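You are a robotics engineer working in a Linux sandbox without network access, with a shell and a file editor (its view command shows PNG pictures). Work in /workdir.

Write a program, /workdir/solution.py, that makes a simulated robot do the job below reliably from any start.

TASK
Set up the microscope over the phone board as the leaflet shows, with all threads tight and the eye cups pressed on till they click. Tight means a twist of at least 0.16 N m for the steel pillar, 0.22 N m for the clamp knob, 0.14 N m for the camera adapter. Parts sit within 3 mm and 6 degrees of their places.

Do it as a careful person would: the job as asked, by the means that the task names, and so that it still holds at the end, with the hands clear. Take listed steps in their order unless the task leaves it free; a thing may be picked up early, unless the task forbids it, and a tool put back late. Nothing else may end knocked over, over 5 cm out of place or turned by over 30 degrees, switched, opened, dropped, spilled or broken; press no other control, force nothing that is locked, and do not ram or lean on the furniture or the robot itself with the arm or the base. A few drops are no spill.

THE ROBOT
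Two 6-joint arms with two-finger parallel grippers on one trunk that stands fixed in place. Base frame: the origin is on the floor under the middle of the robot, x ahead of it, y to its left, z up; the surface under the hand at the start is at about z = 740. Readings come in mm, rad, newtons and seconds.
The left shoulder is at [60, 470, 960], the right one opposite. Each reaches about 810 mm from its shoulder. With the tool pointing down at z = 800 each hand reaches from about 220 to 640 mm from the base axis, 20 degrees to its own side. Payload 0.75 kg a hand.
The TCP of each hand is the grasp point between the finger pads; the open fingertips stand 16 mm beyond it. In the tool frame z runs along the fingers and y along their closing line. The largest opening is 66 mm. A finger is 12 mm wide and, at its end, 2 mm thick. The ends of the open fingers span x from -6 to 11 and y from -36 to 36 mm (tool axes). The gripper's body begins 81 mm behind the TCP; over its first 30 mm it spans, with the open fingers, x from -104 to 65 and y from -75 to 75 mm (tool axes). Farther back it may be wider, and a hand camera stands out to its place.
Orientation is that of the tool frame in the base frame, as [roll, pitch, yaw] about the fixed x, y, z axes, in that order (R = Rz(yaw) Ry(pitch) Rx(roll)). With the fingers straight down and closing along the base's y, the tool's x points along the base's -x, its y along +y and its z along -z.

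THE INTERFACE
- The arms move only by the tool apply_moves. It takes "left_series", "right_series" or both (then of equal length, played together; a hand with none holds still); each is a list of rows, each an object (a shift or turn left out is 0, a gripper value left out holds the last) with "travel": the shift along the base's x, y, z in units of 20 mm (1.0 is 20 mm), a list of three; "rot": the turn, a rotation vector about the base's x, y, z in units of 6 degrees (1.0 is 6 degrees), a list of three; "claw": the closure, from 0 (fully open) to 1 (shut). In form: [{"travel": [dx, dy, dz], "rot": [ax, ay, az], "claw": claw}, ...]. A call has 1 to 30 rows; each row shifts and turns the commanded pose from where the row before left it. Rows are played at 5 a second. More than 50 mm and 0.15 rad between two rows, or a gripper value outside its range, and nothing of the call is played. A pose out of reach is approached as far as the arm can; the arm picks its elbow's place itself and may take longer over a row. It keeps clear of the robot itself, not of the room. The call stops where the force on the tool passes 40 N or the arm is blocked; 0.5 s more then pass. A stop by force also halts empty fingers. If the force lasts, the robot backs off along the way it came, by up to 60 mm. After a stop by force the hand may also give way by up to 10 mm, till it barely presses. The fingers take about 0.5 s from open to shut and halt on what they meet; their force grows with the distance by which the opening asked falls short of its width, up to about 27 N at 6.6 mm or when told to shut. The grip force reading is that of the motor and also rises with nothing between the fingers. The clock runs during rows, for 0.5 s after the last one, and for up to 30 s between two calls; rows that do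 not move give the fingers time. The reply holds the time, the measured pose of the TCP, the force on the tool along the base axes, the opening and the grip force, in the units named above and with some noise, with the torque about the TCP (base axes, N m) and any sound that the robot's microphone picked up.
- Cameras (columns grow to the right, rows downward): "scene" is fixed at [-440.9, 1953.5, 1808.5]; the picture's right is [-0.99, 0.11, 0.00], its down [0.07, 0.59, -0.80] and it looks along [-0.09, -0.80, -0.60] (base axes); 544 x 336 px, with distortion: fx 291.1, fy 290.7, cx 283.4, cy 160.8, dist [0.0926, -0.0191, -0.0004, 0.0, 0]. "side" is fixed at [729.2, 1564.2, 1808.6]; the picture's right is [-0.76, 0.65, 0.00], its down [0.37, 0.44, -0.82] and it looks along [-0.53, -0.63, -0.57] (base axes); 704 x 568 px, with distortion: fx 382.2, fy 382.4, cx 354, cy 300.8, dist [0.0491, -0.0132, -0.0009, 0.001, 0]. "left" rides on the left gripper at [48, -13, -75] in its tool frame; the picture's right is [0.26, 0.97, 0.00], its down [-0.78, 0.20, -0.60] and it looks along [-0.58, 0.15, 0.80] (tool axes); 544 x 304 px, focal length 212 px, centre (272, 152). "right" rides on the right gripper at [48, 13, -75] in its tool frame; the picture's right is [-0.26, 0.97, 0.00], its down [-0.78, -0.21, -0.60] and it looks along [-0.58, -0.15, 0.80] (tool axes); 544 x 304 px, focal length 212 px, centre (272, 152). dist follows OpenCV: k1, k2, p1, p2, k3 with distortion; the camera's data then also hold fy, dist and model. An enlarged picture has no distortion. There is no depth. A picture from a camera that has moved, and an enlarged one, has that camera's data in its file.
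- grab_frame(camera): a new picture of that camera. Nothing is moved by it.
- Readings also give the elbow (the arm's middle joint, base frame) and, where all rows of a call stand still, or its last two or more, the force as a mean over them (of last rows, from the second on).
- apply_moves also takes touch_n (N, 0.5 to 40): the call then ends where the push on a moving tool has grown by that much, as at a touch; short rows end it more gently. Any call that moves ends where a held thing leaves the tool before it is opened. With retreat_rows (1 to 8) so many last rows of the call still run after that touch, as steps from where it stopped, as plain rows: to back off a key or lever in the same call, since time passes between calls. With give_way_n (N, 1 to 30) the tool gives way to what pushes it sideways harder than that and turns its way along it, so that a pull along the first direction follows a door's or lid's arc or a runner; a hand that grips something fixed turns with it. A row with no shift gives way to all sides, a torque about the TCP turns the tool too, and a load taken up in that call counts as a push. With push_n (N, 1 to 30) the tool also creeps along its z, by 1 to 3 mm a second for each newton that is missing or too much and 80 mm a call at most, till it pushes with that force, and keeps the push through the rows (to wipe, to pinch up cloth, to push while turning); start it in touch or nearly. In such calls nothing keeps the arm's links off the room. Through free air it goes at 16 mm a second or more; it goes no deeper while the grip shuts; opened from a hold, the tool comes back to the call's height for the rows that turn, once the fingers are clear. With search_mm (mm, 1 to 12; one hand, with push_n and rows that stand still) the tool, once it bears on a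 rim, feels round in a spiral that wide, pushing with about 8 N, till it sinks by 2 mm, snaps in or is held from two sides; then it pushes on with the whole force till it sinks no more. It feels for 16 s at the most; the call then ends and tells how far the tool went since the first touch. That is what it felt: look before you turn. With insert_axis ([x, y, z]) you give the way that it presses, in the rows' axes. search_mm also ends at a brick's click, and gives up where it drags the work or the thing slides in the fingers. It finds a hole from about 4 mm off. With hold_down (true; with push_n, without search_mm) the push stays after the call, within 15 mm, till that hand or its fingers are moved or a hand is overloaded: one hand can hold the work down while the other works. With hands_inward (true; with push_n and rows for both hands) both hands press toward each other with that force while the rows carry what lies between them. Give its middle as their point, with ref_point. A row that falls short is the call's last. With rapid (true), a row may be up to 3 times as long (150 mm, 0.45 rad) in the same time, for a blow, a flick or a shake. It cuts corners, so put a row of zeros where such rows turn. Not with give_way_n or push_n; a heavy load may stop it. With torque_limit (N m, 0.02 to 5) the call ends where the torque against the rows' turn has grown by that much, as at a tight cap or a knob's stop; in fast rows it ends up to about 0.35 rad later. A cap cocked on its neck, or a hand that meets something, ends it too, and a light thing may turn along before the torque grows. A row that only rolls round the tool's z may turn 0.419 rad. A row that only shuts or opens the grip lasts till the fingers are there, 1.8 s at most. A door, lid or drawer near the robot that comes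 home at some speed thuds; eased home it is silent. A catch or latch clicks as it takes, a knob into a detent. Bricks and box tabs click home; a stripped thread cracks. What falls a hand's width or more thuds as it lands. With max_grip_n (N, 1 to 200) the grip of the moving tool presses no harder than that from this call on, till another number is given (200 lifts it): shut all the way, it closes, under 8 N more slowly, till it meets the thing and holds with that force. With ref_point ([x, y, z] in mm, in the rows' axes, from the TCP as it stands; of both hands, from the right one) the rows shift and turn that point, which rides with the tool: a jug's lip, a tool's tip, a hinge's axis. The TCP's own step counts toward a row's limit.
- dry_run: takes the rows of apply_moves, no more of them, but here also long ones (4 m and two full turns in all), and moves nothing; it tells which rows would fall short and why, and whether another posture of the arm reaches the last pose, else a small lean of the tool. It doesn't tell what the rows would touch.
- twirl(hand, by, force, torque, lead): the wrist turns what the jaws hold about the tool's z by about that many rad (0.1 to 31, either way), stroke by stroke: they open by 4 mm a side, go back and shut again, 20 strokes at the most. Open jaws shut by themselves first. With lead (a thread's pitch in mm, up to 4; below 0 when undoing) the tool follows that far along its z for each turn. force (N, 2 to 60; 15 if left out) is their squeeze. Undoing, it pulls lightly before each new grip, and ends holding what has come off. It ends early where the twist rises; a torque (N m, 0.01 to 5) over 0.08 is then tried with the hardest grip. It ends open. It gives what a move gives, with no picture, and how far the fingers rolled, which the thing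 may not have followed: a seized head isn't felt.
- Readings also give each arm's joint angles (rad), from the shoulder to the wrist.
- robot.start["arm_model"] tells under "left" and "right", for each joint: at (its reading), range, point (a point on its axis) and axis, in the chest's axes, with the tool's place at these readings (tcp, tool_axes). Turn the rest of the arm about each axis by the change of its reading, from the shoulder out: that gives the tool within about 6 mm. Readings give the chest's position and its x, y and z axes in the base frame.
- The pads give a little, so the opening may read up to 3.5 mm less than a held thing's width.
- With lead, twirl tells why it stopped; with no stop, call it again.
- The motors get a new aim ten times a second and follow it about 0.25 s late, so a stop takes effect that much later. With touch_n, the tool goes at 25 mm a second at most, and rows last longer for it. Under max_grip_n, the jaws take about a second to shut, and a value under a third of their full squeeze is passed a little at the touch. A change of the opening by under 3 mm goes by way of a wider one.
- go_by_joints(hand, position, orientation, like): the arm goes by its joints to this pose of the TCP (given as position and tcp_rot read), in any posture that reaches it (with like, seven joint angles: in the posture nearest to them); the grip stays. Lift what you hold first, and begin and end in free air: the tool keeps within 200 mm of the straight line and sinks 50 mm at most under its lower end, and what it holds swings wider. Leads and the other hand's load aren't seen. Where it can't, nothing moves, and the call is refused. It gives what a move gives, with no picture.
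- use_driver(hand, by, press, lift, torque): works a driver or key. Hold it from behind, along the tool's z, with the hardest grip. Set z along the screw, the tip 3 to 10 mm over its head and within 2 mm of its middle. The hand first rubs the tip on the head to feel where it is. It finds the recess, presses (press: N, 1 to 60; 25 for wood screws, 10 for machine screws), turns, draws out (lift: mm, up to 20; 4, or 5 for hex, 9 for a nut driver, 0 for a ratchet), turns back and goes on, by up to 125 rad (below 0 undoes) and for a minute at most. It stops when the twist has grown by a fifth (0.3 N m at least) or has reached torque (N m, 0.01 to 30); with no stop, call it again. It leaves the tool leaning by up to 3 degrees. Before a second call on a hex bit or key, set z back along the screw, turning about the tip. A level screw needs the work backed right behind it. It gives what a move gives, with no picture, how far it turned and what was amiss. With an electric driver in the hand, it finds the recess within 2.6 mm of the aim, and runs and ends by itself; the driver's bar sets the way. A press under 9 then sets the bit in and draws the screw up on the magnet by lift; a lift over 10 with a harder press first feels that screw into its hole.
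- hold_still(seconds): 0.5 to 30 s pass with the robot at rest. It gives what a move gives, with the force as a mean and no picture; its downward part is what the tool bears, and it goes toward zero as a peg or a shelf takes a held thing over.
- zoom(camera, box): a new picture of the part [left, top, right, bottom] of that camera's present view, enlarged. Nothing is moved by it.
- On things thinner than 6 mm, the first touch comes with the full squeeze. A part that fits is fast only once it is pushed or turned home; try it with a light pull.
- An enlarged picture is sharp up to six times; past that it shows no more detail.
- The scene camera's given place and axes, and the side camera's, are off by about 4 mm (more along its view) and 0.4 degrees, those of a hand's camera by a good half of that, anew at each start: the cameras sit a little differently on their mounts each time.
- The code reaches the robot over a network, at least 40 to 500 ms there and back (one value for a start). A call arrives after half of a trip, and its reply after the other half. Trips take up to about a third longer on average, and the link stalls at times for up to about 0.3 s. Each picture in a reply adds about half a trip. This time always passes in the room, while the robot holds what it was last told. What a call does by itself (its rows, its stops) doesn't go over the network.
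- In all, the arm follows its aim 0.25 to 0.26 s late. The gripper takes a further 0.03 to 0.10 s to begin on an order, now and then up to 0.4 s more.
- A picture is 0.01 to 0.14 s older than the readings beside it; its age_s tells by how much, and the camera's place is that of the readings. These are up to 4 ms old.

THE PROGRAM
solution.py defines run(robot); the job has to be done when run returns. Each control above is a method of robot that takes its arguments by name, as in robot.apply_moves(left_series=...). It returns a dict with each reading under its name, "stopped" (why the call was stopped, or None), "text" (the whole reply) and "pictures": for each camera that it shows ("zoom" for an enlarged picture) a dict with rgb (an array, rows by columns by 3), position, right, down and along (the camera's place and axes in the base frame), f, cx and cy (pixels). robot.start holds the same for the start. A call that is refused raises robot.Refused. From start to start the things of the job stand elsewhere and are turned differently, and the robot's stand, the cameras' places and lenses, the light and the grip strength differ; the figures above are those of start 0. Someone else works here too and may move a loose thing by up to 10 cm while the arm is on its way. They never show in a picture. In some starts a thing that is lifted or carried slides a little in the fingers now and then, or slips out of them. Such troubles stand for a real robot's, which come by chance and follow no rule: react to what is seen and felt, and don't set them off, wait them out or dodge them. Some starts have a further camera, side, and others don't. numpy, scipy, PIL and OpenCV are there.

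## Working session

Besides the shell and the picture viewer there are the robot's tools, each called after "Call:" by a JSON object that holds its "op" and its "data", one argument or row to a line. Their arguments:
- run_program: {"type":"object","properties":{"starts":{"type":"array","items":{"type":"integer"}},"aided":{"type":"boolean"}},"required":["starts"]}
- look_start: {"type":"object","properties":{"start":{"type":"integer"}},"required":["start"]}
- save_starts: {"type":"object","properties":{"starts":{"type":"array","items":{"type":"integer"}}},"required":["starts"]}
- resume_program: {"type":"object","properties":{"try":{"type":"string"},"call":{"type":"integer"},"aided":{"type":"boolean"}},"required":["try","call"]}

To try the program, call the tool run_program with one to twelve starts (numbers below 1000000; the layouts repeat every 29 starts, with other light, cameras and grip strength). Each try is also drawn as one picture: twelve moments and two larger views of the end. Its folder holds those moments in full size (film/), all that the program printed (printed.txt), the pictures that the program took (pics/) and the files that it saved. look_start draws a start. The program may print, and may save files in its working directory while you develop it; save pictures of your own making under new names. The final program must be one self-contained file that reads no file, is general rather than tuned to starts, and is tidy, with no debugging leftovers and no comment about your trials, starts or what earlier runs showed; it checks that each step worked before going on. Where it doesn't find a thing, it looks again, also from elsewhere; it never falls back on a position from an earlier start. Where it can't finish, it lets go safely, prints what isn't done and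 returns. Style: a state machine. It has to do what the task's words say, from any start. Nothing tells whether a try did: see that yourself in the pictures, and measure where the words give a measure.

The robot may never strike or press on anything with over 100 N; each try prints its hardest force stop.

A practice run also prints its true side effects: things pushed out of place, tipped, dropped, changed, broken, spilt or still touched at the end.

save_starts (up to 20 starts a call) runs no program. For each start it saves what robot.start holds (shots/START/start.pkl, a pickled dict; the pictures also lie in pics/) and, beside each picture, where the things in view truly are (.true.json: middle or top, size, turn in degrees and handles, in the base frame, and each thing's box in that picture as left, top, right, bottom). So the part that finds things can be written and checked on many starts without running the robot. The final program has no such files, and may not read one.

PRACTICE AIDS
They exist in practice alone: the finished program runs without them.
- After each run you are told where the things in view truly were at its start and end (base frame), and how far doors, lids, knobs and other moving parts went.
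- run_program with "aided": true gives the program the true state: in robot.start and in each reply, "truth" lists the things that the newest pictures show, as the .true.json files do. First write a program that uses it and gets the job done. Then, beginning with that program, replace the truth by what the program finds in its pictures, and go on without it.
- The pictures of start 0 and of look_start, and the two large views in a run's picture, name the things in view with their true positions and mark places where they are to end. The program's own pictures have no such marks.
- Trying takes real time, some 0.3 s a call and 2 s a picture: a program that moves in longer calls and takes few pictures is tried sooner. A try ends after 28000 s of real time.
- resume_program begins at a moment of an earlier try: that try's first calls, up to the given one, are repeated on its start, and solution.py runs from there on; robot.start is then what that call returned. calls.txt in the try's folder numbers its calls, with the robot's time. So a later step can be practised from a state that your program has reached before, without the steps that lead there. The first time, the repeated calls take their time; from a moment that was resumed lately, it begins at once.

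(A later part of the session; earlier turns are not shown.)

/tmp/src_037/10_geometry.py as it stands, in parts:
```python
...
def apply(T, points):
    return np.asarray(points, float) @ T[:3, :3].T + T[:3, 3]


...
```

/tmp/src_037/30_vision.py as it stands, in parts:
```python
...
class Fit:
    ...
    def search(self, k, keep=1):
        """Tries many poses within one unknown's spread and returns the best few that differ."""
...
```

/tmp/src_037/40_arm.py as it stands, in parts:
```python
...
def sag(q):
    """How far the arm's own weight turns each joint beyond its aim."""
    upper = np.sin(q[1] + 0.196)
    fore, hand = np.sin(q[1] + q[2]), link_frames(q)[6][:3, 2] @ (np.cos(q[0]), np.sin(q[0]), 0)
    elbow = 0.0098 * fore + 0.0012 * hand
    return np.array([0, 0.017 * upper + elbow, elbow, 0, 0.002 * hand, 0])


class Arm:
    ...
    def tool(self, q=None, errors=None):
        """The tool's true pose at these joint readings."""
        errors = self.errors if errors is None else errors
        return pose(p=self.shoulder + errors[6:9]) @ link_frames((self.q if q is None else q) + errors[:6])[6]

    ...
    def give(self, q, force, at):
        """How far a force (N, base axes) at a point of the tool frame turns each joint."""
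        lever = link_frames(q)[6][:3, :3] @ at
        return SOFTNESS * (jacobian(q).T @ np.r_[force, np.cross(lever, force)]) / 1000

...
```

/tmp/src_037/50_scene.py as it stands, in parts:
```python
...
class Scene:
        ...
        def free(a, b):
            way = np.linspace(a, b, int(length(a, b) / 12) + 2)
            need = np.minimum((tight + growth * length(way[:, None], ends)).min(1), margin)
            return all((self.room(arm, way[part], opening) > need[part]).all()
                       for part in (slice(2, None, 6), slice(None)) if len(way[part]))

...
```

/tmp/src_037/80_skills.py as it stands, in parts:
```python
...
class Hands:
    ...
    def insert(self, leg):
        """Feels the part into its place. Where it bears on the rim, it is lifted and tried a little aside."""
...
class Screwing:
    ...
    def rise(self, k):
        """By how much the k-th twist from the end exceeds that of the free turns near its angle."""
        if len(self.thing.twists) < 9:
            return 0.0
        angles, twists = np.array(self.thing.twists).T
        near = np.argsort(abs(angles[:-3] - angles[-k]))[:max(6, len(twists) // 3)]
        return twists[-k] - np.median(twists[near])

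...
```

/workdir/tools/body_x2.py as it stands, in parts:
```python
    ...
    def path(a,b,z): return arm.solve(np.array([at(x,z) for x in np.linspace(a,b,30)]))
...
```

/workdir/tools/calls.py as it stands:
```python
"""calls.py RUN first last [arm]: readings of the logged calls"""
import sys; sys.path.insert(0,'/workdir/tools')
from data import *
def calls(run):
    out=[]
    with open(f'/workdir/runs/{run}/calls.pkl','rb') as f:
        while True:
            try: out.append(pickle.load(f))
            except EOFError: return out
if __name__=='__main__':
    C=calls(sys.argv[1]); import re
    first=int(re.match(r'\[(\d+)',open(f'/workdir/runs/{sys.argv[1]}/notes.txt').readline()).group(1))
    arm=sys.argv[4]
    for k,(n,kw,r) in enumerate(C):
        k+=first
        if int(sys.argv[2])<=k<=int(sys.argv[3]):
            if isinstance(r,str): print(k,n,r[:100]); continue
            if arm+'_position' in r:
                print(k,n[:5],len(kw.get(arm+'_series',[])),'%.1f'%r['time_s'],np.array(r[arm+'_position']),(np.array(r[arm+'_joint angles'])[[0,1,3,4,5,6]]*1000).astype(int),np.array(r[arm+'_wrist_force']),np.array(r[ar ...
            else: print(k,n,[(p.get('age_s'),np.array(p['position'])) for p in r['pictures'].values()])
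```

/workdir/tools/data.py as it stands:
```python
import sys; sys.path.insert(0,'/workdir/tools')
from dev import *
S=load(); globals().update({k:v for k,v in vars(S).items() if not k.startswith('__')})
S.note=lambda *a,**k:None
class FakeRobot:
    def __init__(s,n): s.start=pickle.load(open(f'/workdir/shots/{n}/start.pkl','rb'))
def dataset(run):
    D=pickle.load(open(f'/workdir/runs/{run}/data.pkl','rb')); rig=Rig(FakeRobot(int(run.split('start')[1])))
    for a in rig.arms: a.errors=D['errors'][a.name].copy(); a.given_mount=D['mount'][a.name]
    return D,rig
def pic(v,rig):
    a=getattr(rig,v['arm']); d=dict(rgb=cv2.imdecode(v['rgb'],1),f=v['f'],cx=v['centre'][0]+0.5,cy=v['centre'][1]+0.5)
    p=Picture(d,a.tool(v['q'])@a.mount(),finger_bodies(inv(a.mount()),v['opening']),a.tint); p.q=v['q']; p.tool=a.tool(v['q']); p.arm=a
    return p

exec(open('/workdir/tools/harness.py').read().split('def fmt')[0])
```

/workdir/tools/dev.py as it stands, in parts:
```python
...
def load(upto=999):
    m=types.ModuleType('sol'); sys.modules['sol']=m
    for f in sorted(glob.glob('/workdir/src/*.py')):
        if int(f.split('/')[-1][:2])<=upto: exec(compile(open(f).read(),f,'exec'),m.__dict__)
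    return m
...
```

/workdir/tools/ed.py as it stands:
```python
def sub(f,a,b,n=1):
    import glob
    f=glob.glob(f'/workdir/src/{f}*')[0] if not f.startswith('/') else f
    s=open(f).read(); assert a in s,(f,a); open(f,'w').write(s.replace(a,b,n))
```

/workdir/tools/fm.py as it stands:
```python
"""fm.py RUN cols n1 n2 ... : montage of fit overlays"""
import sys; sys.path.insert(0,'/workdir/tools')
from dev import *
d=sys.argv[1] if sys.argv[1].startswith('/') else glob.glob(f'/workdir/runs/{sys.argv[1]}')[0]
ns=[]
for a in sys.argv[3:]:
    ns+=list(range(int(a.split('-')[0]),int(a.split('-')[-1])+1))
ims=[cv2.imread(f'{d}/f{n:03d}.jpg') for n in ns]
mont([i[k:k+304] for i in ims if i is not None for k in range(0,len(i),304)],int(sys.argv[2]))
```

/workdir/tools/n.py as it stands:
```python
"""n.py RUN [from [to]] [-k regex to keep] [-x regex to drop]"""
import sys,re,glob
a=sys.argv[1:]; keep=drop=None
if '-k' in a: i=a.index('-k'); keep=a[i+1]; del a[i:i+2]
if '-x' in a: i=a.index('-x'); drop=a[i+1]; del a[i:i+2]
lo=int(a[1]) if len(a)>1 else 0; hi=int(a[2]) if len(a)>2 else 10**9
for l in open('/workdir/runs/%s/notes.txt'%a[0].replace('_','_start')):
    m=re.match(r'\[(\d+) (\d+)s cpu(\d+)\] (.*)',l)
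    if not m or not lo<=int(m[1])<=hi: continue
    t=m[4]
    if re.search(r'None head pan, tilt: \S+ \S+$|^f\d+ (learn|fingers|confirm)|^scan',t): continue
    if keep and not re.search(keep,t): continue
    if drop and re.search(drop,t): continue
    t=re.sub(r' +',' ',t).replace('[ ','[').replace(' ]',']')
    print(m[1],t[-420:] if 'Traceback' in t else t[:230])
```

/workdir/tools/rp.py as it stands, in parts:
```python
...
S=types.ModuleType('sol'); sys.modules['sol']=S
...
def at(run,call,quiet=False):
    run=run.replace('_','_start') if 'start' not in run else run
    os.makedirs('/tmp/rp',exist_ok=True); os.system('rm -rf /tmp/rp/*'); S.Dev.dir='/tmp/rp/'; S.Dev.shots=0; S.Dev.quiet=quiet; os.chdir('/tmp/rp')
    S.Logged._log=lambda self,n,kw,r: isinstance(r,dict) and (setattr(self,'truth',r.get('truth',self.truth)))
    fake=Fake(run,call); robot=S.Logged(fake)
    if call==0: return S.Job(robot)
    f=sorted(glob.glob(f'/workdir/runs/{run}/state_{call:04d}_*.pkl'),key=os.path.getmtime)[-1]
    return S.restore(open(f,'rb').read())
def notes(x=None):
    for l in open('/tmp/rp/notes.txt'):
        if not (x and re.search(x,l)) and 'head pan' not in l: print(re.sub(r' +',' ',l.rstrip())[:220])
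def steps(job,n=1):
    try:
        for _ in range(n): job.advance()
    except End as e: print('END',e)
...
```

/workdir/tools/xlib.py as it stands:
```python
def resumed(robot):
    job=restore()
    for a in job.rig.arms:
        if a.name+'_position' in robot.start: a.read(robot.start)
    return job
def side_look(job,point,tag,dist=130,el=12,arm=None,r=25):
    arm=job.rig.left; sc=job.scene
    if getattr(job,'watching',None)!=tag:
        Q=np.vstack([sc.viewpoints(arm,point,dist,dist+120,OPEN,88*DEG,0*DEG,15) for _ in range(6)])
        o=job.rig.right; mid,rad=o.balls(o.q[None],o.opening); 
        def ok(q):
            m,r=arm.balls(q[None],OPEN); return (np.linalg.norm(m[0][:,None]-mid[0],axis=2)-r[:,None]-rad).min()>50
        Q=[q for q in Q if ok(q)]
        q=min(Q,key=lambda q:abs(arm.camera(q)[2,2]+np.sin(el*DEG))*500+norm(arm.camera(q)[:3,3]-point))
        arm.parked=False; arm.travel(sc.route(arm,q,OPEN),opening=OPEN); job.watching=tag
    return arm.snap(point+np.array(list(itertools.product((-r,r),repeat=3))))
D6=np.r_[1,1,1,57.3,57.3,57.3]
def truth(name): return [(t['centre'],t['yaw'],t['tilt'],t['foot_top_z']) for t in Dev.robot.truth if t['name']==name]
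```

```bash
cd /workdir && cat > tools/twists.py <<'E'
"""twists.py GLOB: when would a criterion call a thread tight"""
import sys,re,glob,numpy as np
NEED={'steel pillar':(0.16,6.3/1.5),'clamp knob':(0.22,6.9/1.25),'camera adapter':(0.14,4.2/1.5)}
def series(run):
    out={}; name=None
    for l in open(run+'/notes.txt'):
        m=re.search(r'\] plan (steel pillar|clamp knob|camera adapter) ',l)
        if m: name=m[1]
        m=re.search(r'piece (\S+) at (\S+) twist (\S+) rise (\S+)',l)
        if m and name: out.setdefault(name,[]).append([float(x) for x in m.groups()])
    return {k:np.array(v) for k,v in out.items()}
def rises(P,n,full):
    Q=P[:n]; free=Q[:-3]; free=free[free[:,0]<full*360-40]
    if len(free)<6: return np.zeros(8)
    out=[]
    for k in range(1,9):
        near=np.argsort(abs(free[:,1]-Q[-k,1]))[:max(6,len(free)//3)]; out.append(Q[-k,2]-np.median(free[near,2]))
    return np.array(out)
for run in sorted(sum([glob.glob('/workdir/runs/'+g) for g in sys.argv[1:]],[])):
    for name,P in series(run).items():
        need,full=NEED[name]; first=None; worst=0
        for n in range(9,len(P)+1):
            r=rises(P,n,full)/need
            if P[n-1,0]<full*360-120: worst=max(worst,np.sort(r)[-4])
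            if first is None and ((r[:3].min()>0.6 and r[:3].mean()>1.35) or np.sort(r)[-4]>1.1): first=n
        r=rises(P,first or len(P),full)
        print(run[-11:].lstrip('s/'),name[:6],'n',len(P),'first',first,'turned %d of %d'%(P[(first or len(P))-1,0],full*360),'free4th %.2f'%worst,'rises',np.round(r[::-1],2))
E
python3 tools/twists.py '036*' '037*'
```

```text
036_start10 steel  n 47 first 47 turned 1474 of 1512 free4th 0.25 rises [ 0.    0.    0.02 -0.02  0.02  0.25  0.31  0.24]
036_start10 clamp  n 79 first 79 turned 2244 of 1987 free4th 0.11 rises [0.1  0.2  0.16 0.23 0.18 0.2  0.31 0.48]
036_start10 camera n 40 first 40 turned 1152 of 1008 free4th 0.25 rises [ 0.01 -0.04  0.01 -0.02  0.04  0.25  0.35  0.34]
036_start12 steel  n 51 first 51 turned 1513 of 1512 free4th 0.09 rises [-0.05  0.07  0.26  0.21  0.01  0.14  0.33  0.32]
036_start12 clamp  n 76 first 75 turned 2229 of 1987 free4th 0.20 rises [0.09 0.2  0.25 0.32 0.28 0.16 0.22 0.29]
036_start12 camera n 37 first 37 turned 1104 of 1008 free4th 0.14 rises [-0.    0.04  0.    0.    0.06  0.4   0.3   0.17]
036_start13 steel  n 48 first 48 turned 1472 of 1512 free4th 0.13 rises [ 0.02 -0.01 -0.01 -0.04  0.06  0.3   0.19  0.28]
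036_start16 steel  n 52 first 52 turned 1452 of 1512 free4th 0.12 rises [ 0.04 -0.03  0.   -0.03  0.    0.19  0.28  0.44]
036_start16 clamp  n 78 first 78 turned 2251 of 1987 free4th 0.18 rises [0.03 0.08 0.12 0.08 0.2  0.24 0.3  0.42]
036_start16 camera n 39 first 39 turned 1102 of 1008 free4th 0.18 rises [-0.03 -0.01  0.01  0.02  0.01  0.19  0.29  0.41]
036_start2 steel  n 59 first 52 turned 1524 of 1512 free4th 0.09 rises [ 0.08  0.29  0.14  0.18  0.23 -0.02  0.14  0.35]
036_start2 clamp  n 81 first 81 turned 2213 of 1987 free4th 0.14 rises [-0.03 -0.01  0.11  0.16  0.26  0.22  0.31  0.41]
036_start2 camera n 42 first 42 turned 1112 of 1008 free4th 0.14 rises [ 0.02 -0.05  0.03 -0.03  0.03  0.42  0.26  0.12]
037_start0 steel  n 48 first 48 turned 1469 of 1512 free4th 0.06 rises [-0.01  0.    0.02 -0.03 -0.01  0.27  0.29  0.18]
037_start0 clamp  n 75 first 75 turned 2241 of 1987 free4th 0.14 rises [0.08 0.12 0.26 0.26 0.32 0.17 0.16 0.44]
037_start0 camera n 39 first 39 turned 1109 of 1008 free4th 0.21 rises [-0.03  0.06 -0.01  0.04  0.05  0.26  0.34  0.22]
037_start1 steel  n 49 first 49 turned 1468 of 1512 free4th 0.19 rises [-0.03 -0.01 -0.02  0.02  0.03  0.26  0.17  0.25]
037_start1 clamp  n 84 first 82 turned 2265 of 1987 free4th 0.07 rises [0.15 0.14 0.15 0.27 0.14 0.28 0.31 0.28]
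037_start1 camera n 40 first 40 turned 1118 of 1008 free4th 0.07 rises [0.01 0.01 0.01 0.12 0.06 0.36 0.34 0.18]
037_start13 steel  n 50 first 50 turned 1499 of 1512 free4th 0.13 rises [0.05 0.04 0.02 0.27 0.02 0.33 0.19 0.36]
037_start13 clamp  n 77 first 76 turned 2250 of 1987 free4th 0.09 rises [0.16 0.28 0.26 0.2  0.15 0.15 0.28 0.38]
037_start13 camera n 40 first 39 turned 1108 of 1008 free4th 0.32 rises [ 0.02  0.02 -0.01 -0.02  0.1   0.22  0.21  0.14]
037_start3 steel  n 48 first 48 turned 1469 of 1512 free4th 0.22 rises [0.01 0.05 0.   0.02 0.01 0.24 0.26 0.34]
037_start3 clamp  n 80 first None turned 2226 of 1987 free4th 0.09 rises [-0.01  0.03  0.04  0.06  0.07  0.33  0.28  0.28]
037_start3 camera n 37 first 37 turned 1110 of 1008 free4th 0.11 rises [0.02 0.   0.01 0.02 0.01 0.22 0.41 0.34]
037_start4 steel  n 164 first 56 turned 1610 of 1512 free4th 0.13 rises [0.21 0.14 0.26 0.08 0.18 0.17 0.17 0.22]
037_start4 clamp  n 82 first 82 turned 2264 of 1987 free4th 0.14 rises [0.17 0.22 0.1  0.23 0.21 0.3  0.32 0.4 ]
037_start4 camera n 38 first 38 turned 1105 of 1008 free4th 0.14 rises [0.01 0.   0.01 0.04 0.01 0.21 0.32 0.22]
037_start5 steel  n 56 first 56 turned 1448 of 1512 free4th 0.16 rises [-0.02 -0.02 -0.01 -0.01  0.    0.28  0.28  0.24]
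037_start5 clamp  n 76 first 76 turned 2249 of 1987 free4th 0.14 rises [0.17 0.19 0.24 0.24 0.22 0.17 0.37 0.4 ]
037_start5 camera n 40 first 40 turned 1138 of 1008 free4th 0.18 rises [ 0.01 -0.07  0.23  0.26  0.04  0.42  0.14  0.35]
037_start6 steel  n 48 first 48 turned 1455 of 1512 free4th 0.19 rises [ 0.03 -0.05  0.01  0.    0.03  0.26  0.37  0.35]
037_start6 clamp  n 79 first 79 turned 2262 of 1987 free4th 0.11 rises [0.11 0.13 0.18 0.24 0.11 0.35 0.54 0.58]
037_start6 camera n 39 first 39 turned 1115 of 1008 free4th 0.29 rises [-0.01  0.01 -0.06  0.01  0.03  0.24  0.32  0.25]
037_start7 steel  n 48 first 48 turned 1467 of 1512 free4th 0.13 rises [ 0.03  0.   -0.02  0.02  0.06  0.2   0.37  0.2 ]
037_start7 clamp  n 83 first 82 turned 2226 of 1987 free4th 0.09 rises [0.01 0.1  0.12 0.2  0.28 0.25 0.31 0.33]
037_start7 camera n 39 first 39 turned 1102 of 1008 free4th 0.14 rises [ 0.04 -0.01 -0.04  0.04  0.08  0.16  0.26  0.16]
```

```bash
cd /workdir && cat > /tmp/e.py <<'E'
import sys; sys.path.insert(0,'/workdir/tools')
from ed import sub
sub('80','''        if len(self.thing.twists) < 9:
            return 0.0
        angles, twists = np.array(self.thing.twists).T
        near = np.argsort(abs(angles[:-3] - angles[-k]))[:max(6, len(twists) // 3)]
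        return twists[-k] - np.median(twists[near])
''','''        if len(self.thing.twists) < 10:
            return 0.0
        angles, twists, heights = np.array(self.thing.twists).T
        free = np.flatnonzero(heights[:-3] > 0.2)
        near = free[np.argsort(abs(angles[free] - angles[-k]))[:max(6, len(free) // 3)]]
        return twists[-k] - np.median(twists[near])
''')
sub('80','''        """Whether the twist is well over the one asked for, or has been over it for long."""
        rises = np.array([self.rise(k) for k in range(1, 7)]) / self.leg.target.twist
        return rises[:3].min() > 0.6 and (rises[:3].mean() > 1.35 or rises.mean() > 1.15)
''','''        """Whether the twist is well over the one asked for, or has been over it time and again."""
        rises = np.array([self.rise(k) for k in range(1, 11)]) / self.leg.target.twist
        return (rises[:3].min() > 0.6 and rises[:3].mean() > 1.35) or (rises > 1.15).sum() > 3
''')
sub('80','''self.thing.twists.append((first - done, arm.moment[2] + np.cross(lever, arm.force)[2]))''','''self.thing.twists.append((first - done, arm.moment[2] + np.cross(lever, arm.force)[2], self.height))''')
E
python3 /tmp/e.py; python3 tools/n.py 037_3 375 410 | cut -c1-200; python3 tools/calls.py 037_start3 386 402 left | cut -c1-220
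```

```text
376 STATE check spot lamp
377 f105 stand spot lamp 0.85 0.87 of 87 arm [0.28 -0.02 0.84 0.13 -0.01 0.11] play [-0.18 -0.22 0.46 -0.01 0.39 -0.97] swivel []
377 CHECK spot lamp [-0.18 -0.22 0.46 -0.01 0.39 -0.97] [([503.0, -3.0, 798.0], -91.0, 0, [758.0, 839.0])]
377 STATE plan spot lamp
377 plan steel pillar left tilt 85 hold 10 total 14.07 pick 1.01 put 0.04 stop 4 [288. -118. 740.]
377 STATE take steel pillar
383 f106 table steel pillar 0.83 [-3.19 0.04 0.4 -0.01 -0.04 0.]
390 close 19.50 19.90 33.00
391 lifted lag [-0.16 -43.17 11.76 3.83 -16.51 -1.68] [19.5 -17.1 -15.2]
392 f107 hand steel pillar 1 0 0.74 [0.05 0.15 0.27 0.01 0.04 0.] open 19.50
392 STATE hover steel pillar
392 sights [0 0 0 0 0 0 0 0 0]
393 REPLY apply_moves stopped in row 4 (left hand): the arm was blocked; the commanded pose is now the measured one stopped in row 4 (left hand): the arm was blocked; the commanded pose is now the mea
393 TROUBLE hover the left arm was stopped: stopped in row 4 (left hand): the arm was blocked; the commanded pose is now the measured one
393 STATE recover steel pillar
394 REPLY apply_moves stopped in row 8 (left hand): the arm was blocked; the commanded pose is now the measured one stopped in row 8 (left hand): the arm was blocked; the commanded pose is now the mea
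394 TROUBLE recover the left arm was stopped: stopped in row 8 (left hand): the arm was blocked; the commanded pose is now the measured one
394 STATE recover steel pillar
395 REPLY apply_moves stopped in row 10 (left hand): the arm was blocked; the commanded pose is now the measured one stopped in row 10 (left hand): the arm was blocked; the commanded pose is now the m
395 TROUBLE recover the left arm was stopped: stopped in row 10 (left hand): the arm was blocked; the commanded pose is now the measured one
395 STATE recover steel pillar
398 f108 stand base 0.90 0.89 of 87 arm [0.12 -0.2 0.14 -0.1 0.01 0.03] play [0.75 0.14 -0. -0.01 0. 0.1] swivel []
398 f109 stand base 0.90 0.89 of 87 arm [0. -0.24 0.15 -0.1 0.01 0.01] play [0.01 -0. -0. -0.01 0. 0.] swivel []
398 STATE hover steel pillar
398 sights [0 0 0 0 0 0 0 0 0]
401 f110 hand steel pillar 1 0 0.46 [6.98 -2.22 -1.32 -0.95 -2. 0.] open 19.50
401 f111 hand steel pillar 3 0 0.81 [46.93 -1.17 0.93 -0.48 -18.53 0.] open 19.50
401 STATE put steel pillar
404 STATE release steel pillar
407 f112 table steel pillar 0.79 [5.47 1.44 -1.07 0.28 0.12 0.]
407 STATE plan steel pillar
407 plan steel pillar right tilt 45 hold 2 total 4.71 pick 0.03 put 4.27 stop 0 [592.3 -63.35 758.]
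407 STATE take steel pillar
386 apply 1 624.0 [678.5  12.1 888.2] [  588  1150   827  2564   351 -2602] [-1.9  1.1 -2. ] [0.03 0.   0.  ] 31.7 0.1 
387 apply 1 624.8 [679.3  12.8 888. ] [  590  1150   829  2588   351 -2623] [ 3.5 -2.9  0.2] [0.05 0.03 0.02] 31.7 0.0 
388 apply 1 625.6 [677.8  12.1 886.2] [  590  1150   831  2567   351 -2602] [ 6.1 -4.9 -3.6] [ 0.03 -0.01  0.01] 31.7 0.0 
389 apply 1 626.9 [678.   12.6 885.8] [  590  1150   834  2581   353 -2615] [ 3.9 -3.2 -3.2] [-0.02 -0.08 -0.01] 21.7 0.1 
390 apply 1 628.2 [677.8  12.5 885.8] [  590  1150   836  2581   353 -2616] [-0.1  0.   0.2] [-0.07 -0.16 -0.02] 19.5 33.0 
391 apply 5 629.8 [676.5  12.  886.2] [  590  1140   841  2534   340 -2562] [ 19.5 -17.1 -15.2] [-0.05 -0.3  -0.01] 19.5 33.3 
392 zoom [(0.045, array([611.3,  58.2, 848.9]))]
393 apply 25 631.6 [680.5  18.8 886.8] [  581  1138   852  2581   353 -2557] [-2.3  2.3  0.2] [ 0.15 -0.18 -0.01] 19.5 32.6 stopped in row 4 (left hand): the arm was blocked; the commanded pose is now the measured one
394 apply 21 634.0 [647.5   8.  880.1] [  545  1127   906  2155   574 -1937] [-1.9  1.6 -2.7] [ 0.16  0.02 -0.05] 19.3 33.4 stopped in row 8 (left hand): the arm was blocked; the commanded pose is now the measured one
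395 apply 21 636.8 [601.8 -20.4 874.1] [  569  1124   908  1915   703 -1520] [ 0.3 -0.7 -0.3] [-0.13  0.22 -0.14] 19.0 32.8 stopped in row 10 (left hand): the arm was blocked; the commanded pose is now the measured one
396 apply 13 640.2 [467.4  28.9 881.6] [ 639  812 1035  663 1133   -7] [ 3.7 -5.2 -0.6] [-0.41 -0.04 -0.15] 19.3 32.9 
397 go_by 0 641.0 [466.  29. 888.] [ 641  794 1045  661 1131   35] [ 4.9 -2.3 -6.5] [ 0.07 -0.06  0.03] 19.3 32.9 
398 zoom [(0.026, array([430.4,  78.3, 952.7]))]
399 apply 19 646.6 [ 293.3 -110.   905.4] [  888   925  1241  1707  1204 -2169] [-0.8  1.3 -2.9] [ 0.22 -0.11 -0.05] 19.6 32.4 
400 go_by 0 647.4 [ 293.7 -110.1  904.4] [  888   929  1241  1710  1204 -2171] [-4.   3.7 -2.1] [ 0.18 -0.14 -0.07] 19.5 32.9 
401 zoom [(0.043, array([322.2, -35.5, 864.6]))]
402 apply 5 649.4 [ 292.7 -113.6  905.1] [  922   833  1197  1347  1033 -1885] [-0.4  0.  -7.5] [-0.05  0.03 -0.03] 19.5 32.8 
```

```bash
cd /workdir && cat > /tmp/a.py <<'E'
from rp import *
def moves(run):
    out=[]
    with open(f'{run}/moves.pkl','rb') as f:
        while True:
            try: out.append(pickle.load(f))
            except EOFError: return out
rows=[]; give=lambda q,l: S.Arm.give(None,q,*l)
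for run in sorted(glob.glob('/workdir/runs/03[3-7]*')):
    if not os.path.exists(run+'/moves.pkl'): continue
    for m in moves(run):
        if m['way'] is None or m['push'] is not None: continue
        bend=(S.sag(m['q'])+give(m['q'],m['load']))*1000
        if m['way'][1]<0 and bend[1]>33: rows.append((bend[1],(m['q']-m['goal'])[1]*1000,(m['q']-m['aim'])[1]*1000,bend[2],(m['q']-m['goal'])[2]*1000,(m['q']-m['goal'])[4]*1000,-m['load'][0][2],run[-11:],m['n'],m['arm'],m['state']))
for r in sorted(rows)[-40:]: print('bend %.1f lag %.1f off aim %.1f | elbow bend %.1f lag %.1f wrist lag %.1f load %.1f'%r[:7],*r[7:])
E
tools/py /tmp/a.py
```

```text
bend 37.8 lag -2.9 off aim 49.7 | elbow bend 16.9 lag 6.5 wrist lag -1.9 load 7.5 034_start14 341 right put
bend 37.9 lag 7.3 off aim 59.0 | elbow bend 16.8 lag -10.2 wrist lag 13.2 load 7.5 034_start14 343 right put
bend 38.0 lag -0.5 off aim 54.2 | elbow bend 16.9 lag -7.5 wrist lag -1.1 load 7.5 034_start14 344 right put
bend 38.6 lag -3.9 off aim 51.4 | elbow bend 18.5 lag 0.7 wrist lag -2.5 load 7.5 036_start10 569 right take
bend 38.9 lag -6.6 off aim 53.1 | elbow bend 17.8 lag 2.6 wrist lag 1.6 load 7.5 /037_start3 402 left put
bend 39.0 lag 21.4 off aim 81.1 | elbow bend 17.0 lag 4.2 wrist lag -8.8 load 7.5 037_start13 314 right recover
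bend 39.4 lag 1.0 off aim 55.8 | elbow bend 17.6 lag 3.4 wrist lag 1.6 load 7.5 034_start18 344 right put
bend 39.4 lag 5.0 off aim 57.8 | elbow bend 17.6 lag -6.1 wrist lag 9.4 load 7.5 034_start18 342 right put
bend 39.5 lag -0.0 off aim 54.8 | elbow bend 17.8 lag -4.9 wrist lag -7.9 load 7.5 034_start18 343 right put
bend 39.6 lag -5.7 off aim 56.5 | elbow bend 17.4 lag -4.0 wrist lag -4.5 load 7.5 /037_start1 422 right put
bend 39.8 lag 1.0 off aim 58.9 | elbow bend 18.5 lag -4.2 wrist lag 1.8 load 7.5 /036_start2 326 right take
bend 40.0 lag -7.7 off aim 53.6 | elbow bend 19.0 lag 0.4 wrist lag -4.0 load 7.5 /037_start1 361 left take
bend 40.6 lag -2.0 off aim 55.7 | elbow bend 19.4 lag 2.6 wrist lag -7.4 load 7.5 034_start16 258 right take
bend 40.6 lag 1.2 off aim 59.4 | elbow bend 19.5 lag -8.4 wrist lag 3.2 load 7.5 036_start16 259 right take
bend 40.9 lag -0.4 off aim 57.6 | elbow bend 19.6 lag 3.1 wrist lag -12.9 load 7.5 034_start14 333 right take
bend 41.0 lag -7.1 off aim 56.1 | elbow bend 18.8 lag -8.3 wrist lag 6.9 load 7.5 /037_start6 508 right put
bend 41.5 lag -0.3 off aim 61.2 | elbow bend 19.5 lag 1.2 wrist lag 4.8 load 7.5 /037_start5 295 right put
bend 41.6 lag -1.3 off aim 60.8 | elbow bend 19.7 lag -11.9 wrist lag 7.2 load 7.5 /037_start5 300 right put
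bend 41.6 lag -4.5 off aim 58.5 | elbow bend 19.5 lag 1.3 wrist lag -2.2 load 7.5 /037_start7 384 right put
bend 41.7 lag -1.3 off aim 60.5 | elbow bend 19.5 lag -2.1 wrist lag 1.3 load 7.5 /037_start7 386 right put
bend 41.7 lag -10.5 off aim 52.2 | elbow bend 19.5 lag 12.5 wrist lag -3.7 load 7.5 037_start13 326 right put
bend 41.7 lag -0.3 off aim 63.0 | elbow bend 19.6 lag -8.0 wrist lag 3.8 load 7.5 /037_start7 378 right put
bend 41.7 lag -8.3 off aim 53.9 | elbow bend 19.7 lag 3.2 wrist lag -2.0 load 7.5 /037_start3 435 right put
bend 41.7 lag -1.4 off aim 55.3 | elbow bend 19.5 lag 8.7 wrist lag -6.8 load 7.5 036_start13 350 right put
bend 41.8 lag -8.3 off aim 58.2 | elbow bend 19.6 lag -0.3 wrist lag -3.7 load 7.5 /037_start4 461 right put
bend 41.8 lag -11.4 off aim 54.5 | elbow bend 19.6 lag 8.4 wrist lag -8.2 load 7.5 /037_start3 429 right put
bend 41.8 lag -0.8 off aim 57.5 | elbow bend 19.7 lag -12.0 wrist lag 3.6 load 7.5 /037_start3 444 right put
bend 41.8 lag 3.8 off aim 65.7 | elbow bend 19.5 lag -12.1 wrist lag 10.8 load 7.5 /037_start3 449 right put
bend 41.9 lag 0.0 off aim 55.8 | elbow bend 19.6 lag 1.3 wrist lag -2.5 load 7.5 /036_start2 341 right put
bend 41.9 lag 0.2 off aim 64.1 | elbow bend 20.1 lag -15.4 wrist lag 2.8 load 7.5 /037_start0 342 left take
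bend 41.9 lag -0.3 off aim 55.7 | elbow bend 19.5 lag 3.7 wrist lag -7.7 load 7.5 /036_start2 337 right put
bend 41.9 lag 2.2 off aim 61.2 | elbow bend 19.4 lag -9.5 wrist lag 7.8 load 7.5 037_start13 330 right put
bend 42.0 lag -10.6 off aim 54.5 | elbow bend 20.1 lag -6.8 wrist lag -5.6 load 7.5 /037_start4 431 left take
bend 42.0 lag -5.2 off aim 55.2 | elbow bend 19.6 lag 0.6 wrist lag -0.5 load 7.5 /037_start0 382 right put
bend 42.0 lag -5.4 off aim 57.5 | elbow bend 19.5 lag -1.0 wrist lag -0.8 load 7.5 /037_start0 375 right put
bend 42.1 lag 2.2 off aim 61.0 | elbow bend 19.4 lag -9.6 wrist lag 9.5 load 7.5 /037_start0 390 right put
bend 42.6 lag 2.7 off aim 60.7 | elbow bend 20.4 lag -10.4 wrist lag 3.2 load 7.5 036_start12 306 left take
bend 43.5 lag -13.1 off aim 53.8 | elbow bend 20.9 lag 5.9 wrist lag -14.5 load 7.5 037_start13 311 right take
bend 43.7 lag 2.1 off aim 61.5 | elbow bend 20.9 lag -18.8 wrist lag -1.5 load 7.5 036_start13 338 right take
bend 45.9 lag 43.2 off aim 113.5 | elbow bend 22.0 lag -11.8 wrist lag 16.5 load 7.5 /037_start3 391 left take
```

```bash
cd /workdir && python3 tools/n.py 037_13 303 326 -x 'REPLY|STATE' | cut -c1-200; python3 tools/calls.py 037_start13 310 320 right | cut -c1-160; cat > /tmp/a.py <<'E'
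from rp import *
job=at('037_13',312); arm=job.leg.arm
load=(-7.5*S.UP,S.apply(arm.held.T,arm.held.thing.shape.middle))
old=arm.follow
def follow(postures,opening=None,push=None):
    for q in postures[:10]: print(q,((S.sag(q)+arm.give(q,*load))*1000)[1],arm.tool(q)[:3,3])
    return old(postures,opening,push)
arm.follow=follow
steps(job,1)
E
tools/py /tmp/a.py; python3 tools/n.py 037_1 355 385 -x 'REPLY|STATE' | cut -c1-200; python3 tools/calls.py 037_start1 361 380 left | cut -c1-160
```

```text
305 f078 table steel pillar 0.80 [0.14 -0.51 -1.15 -0.17 -0.15 0.]
310 close 27.40 28 26.80
311 lifted lag [-1.79 13.05 -5.89 5.14 14.45 -5.78] [2.8 4.2 -7.2]
312 f079 hand steel pillar 1 0 0.85 [-0.73 -0.03 -0.01 0.1 0.46 -0.] open 27.40
312 sights [5.67 12.3 11.33 11.63 27.07 0. 19.19 0. 27.46]
313 TROUBLE hover the right arm was stopped: stopped in row 6 (right hand): the arm was blocked; the commanded pose is now the measured one
316 f080 stand base 0.83 0.81 of 143 arm [0.62 0.08 0.48 -0.02 -0.22 0.01] play [0.21 0.81 0.02 -0. -0.02 -0.04] swivel []
316 f081 stand base 0.83 0.80 of 143 arm [0.6 -0.02 0.48 -0.03 -0.22 0.01] play [0. 0.02 0.02 -0. -0.02 -0.] swivel []
316 sights [5.67 12.3 11.33 11.63 27.07 0. 19.19 0. 27.46]
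319 f082 hand steel pillar 1 0 0.83 [0.67 -0.14 -0.42 -0.08 -0.42 0.] open 27.40
319 f083 stand base 0.74 0.77 of 26 arm [-0.67 1.14 0.57 0.13 0.03 0.1] play [-0.02 0.04 0.03 0. -0.01 0.] swivel []
322 f084 hand steel pillar 1 0 0.83 [-0.62 0.1 -0.1 0.05 0.3 -0.] open 27.40
310 apply 1 586.9 [427.4 133.2 829.3] [1093 1028  857 -475  560  543] [ 0.6  0.4 -0.3] [0.03 0.04 0.06] 27.4 26.8 
311 apply 5 588.6 [427.  136.7 863.1] [1093  976  853 -443  583  508] [ 2.8  4.2 -7.2] [-0.07  0.02  0.  ] 27.4 27.3 
312 zoom [(0.026, array([358.2,  81.7, 880.2]))]
313 apply 25 591.2 [433.6 151.9 896.8] [1082  963  806 -382  532  489] [-0.7 -1.9 -2.6] [0.06 0.   0.03] 27.4 27.0 stopped in row 6 (right hand): the arm was bl
314 apply 12 594.5 [458.9 -62.9 871.8] [ 796  909  747    0 1497  644] [ 2.6  3.2 -5.8] [ 0.04 -0.16  0.02] 27.4 27.3 
315 go_by 0 595.4 [461.7 -63.3 889.3] [ 796  888  728  -10 1517  653] [ 0.6  0.3 -6.3] [ 0.06 -0.08  0.04] 27.4 26.9 
316 zoom [(0.019, array([412.1, -57.3, 965.7]))]
317 apply 23 602.3 [ 565.2 -118.5  888.3] [  435   719  1236   798   834 -1414] [ 0.   0.9 -2. ] [-0.05 -0.04 -0.06] 27.4 27.3 
318 go_by 0 603.2 [ 564.8 -118.5  887.4] [  435   719  1239   801   834 -1414] [ 0.7  1.3 -1.9] [-0.06  0.   -0.01] 27.4 27.2 
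319 zoom [(0.026, array([ 534.6, -200.6,  908.7]))]
320 apply 3 605.3 [584.7 -60.  875.6] [  518   916   897   674   887 -1190] [-8.2 -4.1 -4.1] [0.02 0.02 0.05] 27.4 27.3 
[ 1.09  0.98  0.85 -0.44  0.59  0.51] 43.55772887119813 [430.34 136.45 868.71]
[ 1.09  0.95  0.84 -0.43  0.58  0.5 ] 43.633677337526485 [432.14 141.16 890.77]
[ 1.09  0.92  0.83 -0.41  0.56  0.5 ] 43.67522657244211 [434.24 146.86 923.44]
[ 1.08  0.88  0.82 -0.39  0.55  0.49] 43.63409481564395 [435.67 151.12 956.36]
[ 1.08  0.84  0.8  -0.38  0.53  0.49] 43.51108542955864 [436.43 153.95 989.45]
[ 1.08  0.82  0.8  -0.37  0.52  0.49] 43.381314731105874 [ 436.56  155.05 1011.98]
[ 1.08  0.81  0.79 -0.36  0.51  0.48] 43.30223157738758 [ 436.5   155.35 1023.29]
[ 1.06  0.8   0.8  -0.33  0.52  0.44] 43.18575284820232 [ 444.66  147.64 1019.94]
[ 1.02  0.79  0.82 -0.27  0.54  0.34] 42.94158380378586 [ 460.47  131.68 1013.34]
[ 0.97  0.78  0.86 -0.18  0.57  0.18] 42.55311518952625 [ 482.44  106.86 1003.92]
In the state 'hover': the right arm was stopped: stopped in row 6 (right hand): the arm was blocked; the commanded pose is now the measured one.
360 close 27.60 28 22.90
361 lifted lag [1.3 7.71 -0.41 1. 4.03 5.44] [-0.1 -0.2 -7.2]
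362 f096 hand steel pillar 1 0 0.84 [-0.23 0.25 1.45 -0.01 -0.08 0.] open 27.60
362 sights [0 0 0 0 0 0 0 0 0]
365 f097 hand steel pillar 1 0 0.78 [-0.7 -0.07 0.48 -0.01 0.16 0.] open 27.60
366 TROUBLE put something is in the left hand's way
369 f098 stand base 0.84 0.69 of 62 arm [0.13 -0.05 0.23 -0.01 -0.04 0.01] play [0.11 -0.27 0.01 0. -0. 0.17] swivel []
369 f099 stand base 0.84 0.69 of 62 arm [0.1 -0.02 0.23 -0.01 -0.04 0.] play [0. -0.01 0.01 0. -0. 0.] swivel []
369 sights [0 0 0 0 0 0 0 0 0]
372 f100 hand steel pillar 1 0 0.81 [11.43 -1.5 1.38 -1.15 -9.31 0.] open 27.40
373 TROUBLE put something is in the left hand's way
376 f101 stand base 0.78 0.75 of 59 arm [-0.03 -0.12 0.23 -0.04 0.02 -0.02] play [0.24 -0.02 0.01 -0. 0. -0.37] swivel []
376 f102 stand base 0.78 0.75 of 59 arm [-0.03 -0.11 0.22 -0.05 0.02 -0.01] play [0.01 -0. 0.01 -0. 0. -0.01] swivel []
376 sights [0 0 0 0 0 0 0 0 0]
379 f103 hand steel pillar 1 0 0.80 [4.66 0.71 0.32 0.52 -3.42 -0.] open 27.20
384 f104 table steel pillar 0.66 [0.46 -0.22 -0.24 -0.01 0.09 0.]
384 plan steel pillar left tilt 33 hold 0 total 6.89 pick 0.01 put 0.02 stop 11 [324. 2. 740.]
361 apply 5 588.4 [607.2 149.9 856. ] [ 431  833 1047  424  855 -857] [-0.1 -0.2 -7.2] [ 0.04 -0.03  0.  ] 27.6 22.8 
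362 zoom [(0.039, array([556. , 212.7, 895.4]))]
363 apply 17 592.9 [249.5  24.6 850. ] [  946   559  1593   674  1035 -1812] [ 1.  -0.9  0.9] [ 0.   -0.09 -0.06] 27.6 22.7 
364 go_by 0 593.7 [249.6  24.6 850. ] [  944   559  1593   675  1035 -1810] [ 1.8 -0.5  2.1] [ 0.03 -0.07 -0.1 ] 27.6 23.0 
365 zoom [(0.026, array([298.3,  87.7, 887.5]))]
366 apply 2 595.1 [249.5  21.2 849.4] [  941   565  1595   707  1025 -1831] [ 0.   3.4 14.8] [ 0.28  0.16 -0.02] 27.9 23.4 
367 apply 15 599.3 [439.5   4.9 875.3] [  946   642  1332  -286   679 -1121] [-0.1 -0.1 -2.2] [0.02 0.12 0.07] 27.5 22.9 
368 go_by 0 600.1 [439.1   4.8 874.6] [  946   642  1332  -284   679 -1126] [-0.3 -1.  -2.8] [0.   0.06 0.02] 27.5 23.3 
369 zoom [(0.032, array([426.5,  69.5, 935.1]))]
370 apply 14 604.9 [245.2  25.5 851. ] [  948   555  1599   682  1044 -1819] [-0.9  1.2  6.2] [ 0.27  0.08 -0.09] 27.7 22.9 
371 go_by 0 605.7 [245.6  24.9 851. ] [  948   555  1600   688  1040 -1819] [-2.   3.   5.2] [ 0.08  0.02 -0.09] 27.4 23.1 
372 zoom [(0.034, array([294.9,  87.8, 887.9]))]
373 apply 2 607.1 [232.3  12.7 848.3] [ 1042   543  1576   515   979 -1646] [-6.1  2.8 15.3] [0.19 0.31 0.02] 27.9 22.9 
374 apply 23 612.6 [403.3 -14.1 857.7] [ 805  703 1318  667  794  -47] [-4.4  5.  -3.9] [0.   0.   0.08] 27.2 23.3 
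375 go_by 0 613.5 [403.4 -14.3 857.6] [ 805  705 1316  667  796  -49] [-4.3  3.7 -2.7] [ 0.03 -0.03  0.07] 27.2 23.3 
376 zoom [(0.026, array([356.8,  37.2, 915.5]))]
377 apply 27 620.9 [494.5 370.5 845.6] [ 415  485 1693 -515 1035 1719] [ 1.1 -0.2 -2.8] [-0.01  0.04  0.  ] 27.2 22.4 
378 go_by 0 621.8 [494.2 370.7 844.2] [ 415  489 1693 -517 1035 1719] [-0.9  0.5 -2.8] [-0.01 -0.03 -0.06] 27.2 23.4 
379 zoom [(0.029, array([467.6, 297.4, 891.4]))]
380 apply 2 623.2 [495.4 372.4 833.2] [ 384  497 1702 -456  983 1667] [-0.7 -0.1 -2.8] [ 0.04 -0.07 -0.02] 27.2 22.6 
```

```bash
cd /workdir && python3 tools/n.py 037_1 100 400 -k ' plan .* total|table' | cut -c1-200; python3 tools/fm.py 037_start1 2 97 98 100 101
```

```text
101 f041 table red collar 0.95 [-2.03 1.16 0.4 0.05 0.06 -0.]
117 f044 table red collar 0.95 [0.28 -0.48 -0.54 -0.15 0.1 -0.]
122 f045 table stage mat 0.92 [-1.16 -2.32 1.01 -0.23 -0.04 0.16]
137 f048 table stage mat 0.91 [-0.31 0.39 -0.48 0.27 0.07 0.02]
142 f049 table stage mat 0.90 [0.28 -0.98 -0.73 0.12 0.19 -0.11]
173 f060 table phone board 0.90 [-0.2 -1.01 -0.12 0.28 0.01 0.01]
192 f063 table phone board 0.84 [-0.28 0.07 -1.72 0.36 0.1 -0.01]
197 f064 table phone board 0.91 [-0.94 0.4 0.06 -0.71 -0.15 -0.21]
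221 f071 table spot lamp 0.90 [0.23 1.74 0.41 2.25 -0.09 -1.97]
286 f084 table spot lamp 0.90 [-1.29 -1.75 -0.71 -1.95 0.06 1.4]
354 f095 table steel pillar 0.73 [0.56 -1.71 0.29 -0.11 0.16 0.]
384 f104 table steel pillar 0.66 [0.46 -0.22 -0.24 -0.01 0.09 0.]
387 f105 table steel pillar 0.72 [1.14 0.24 -0.02 -0.05 0.08 0.]
```

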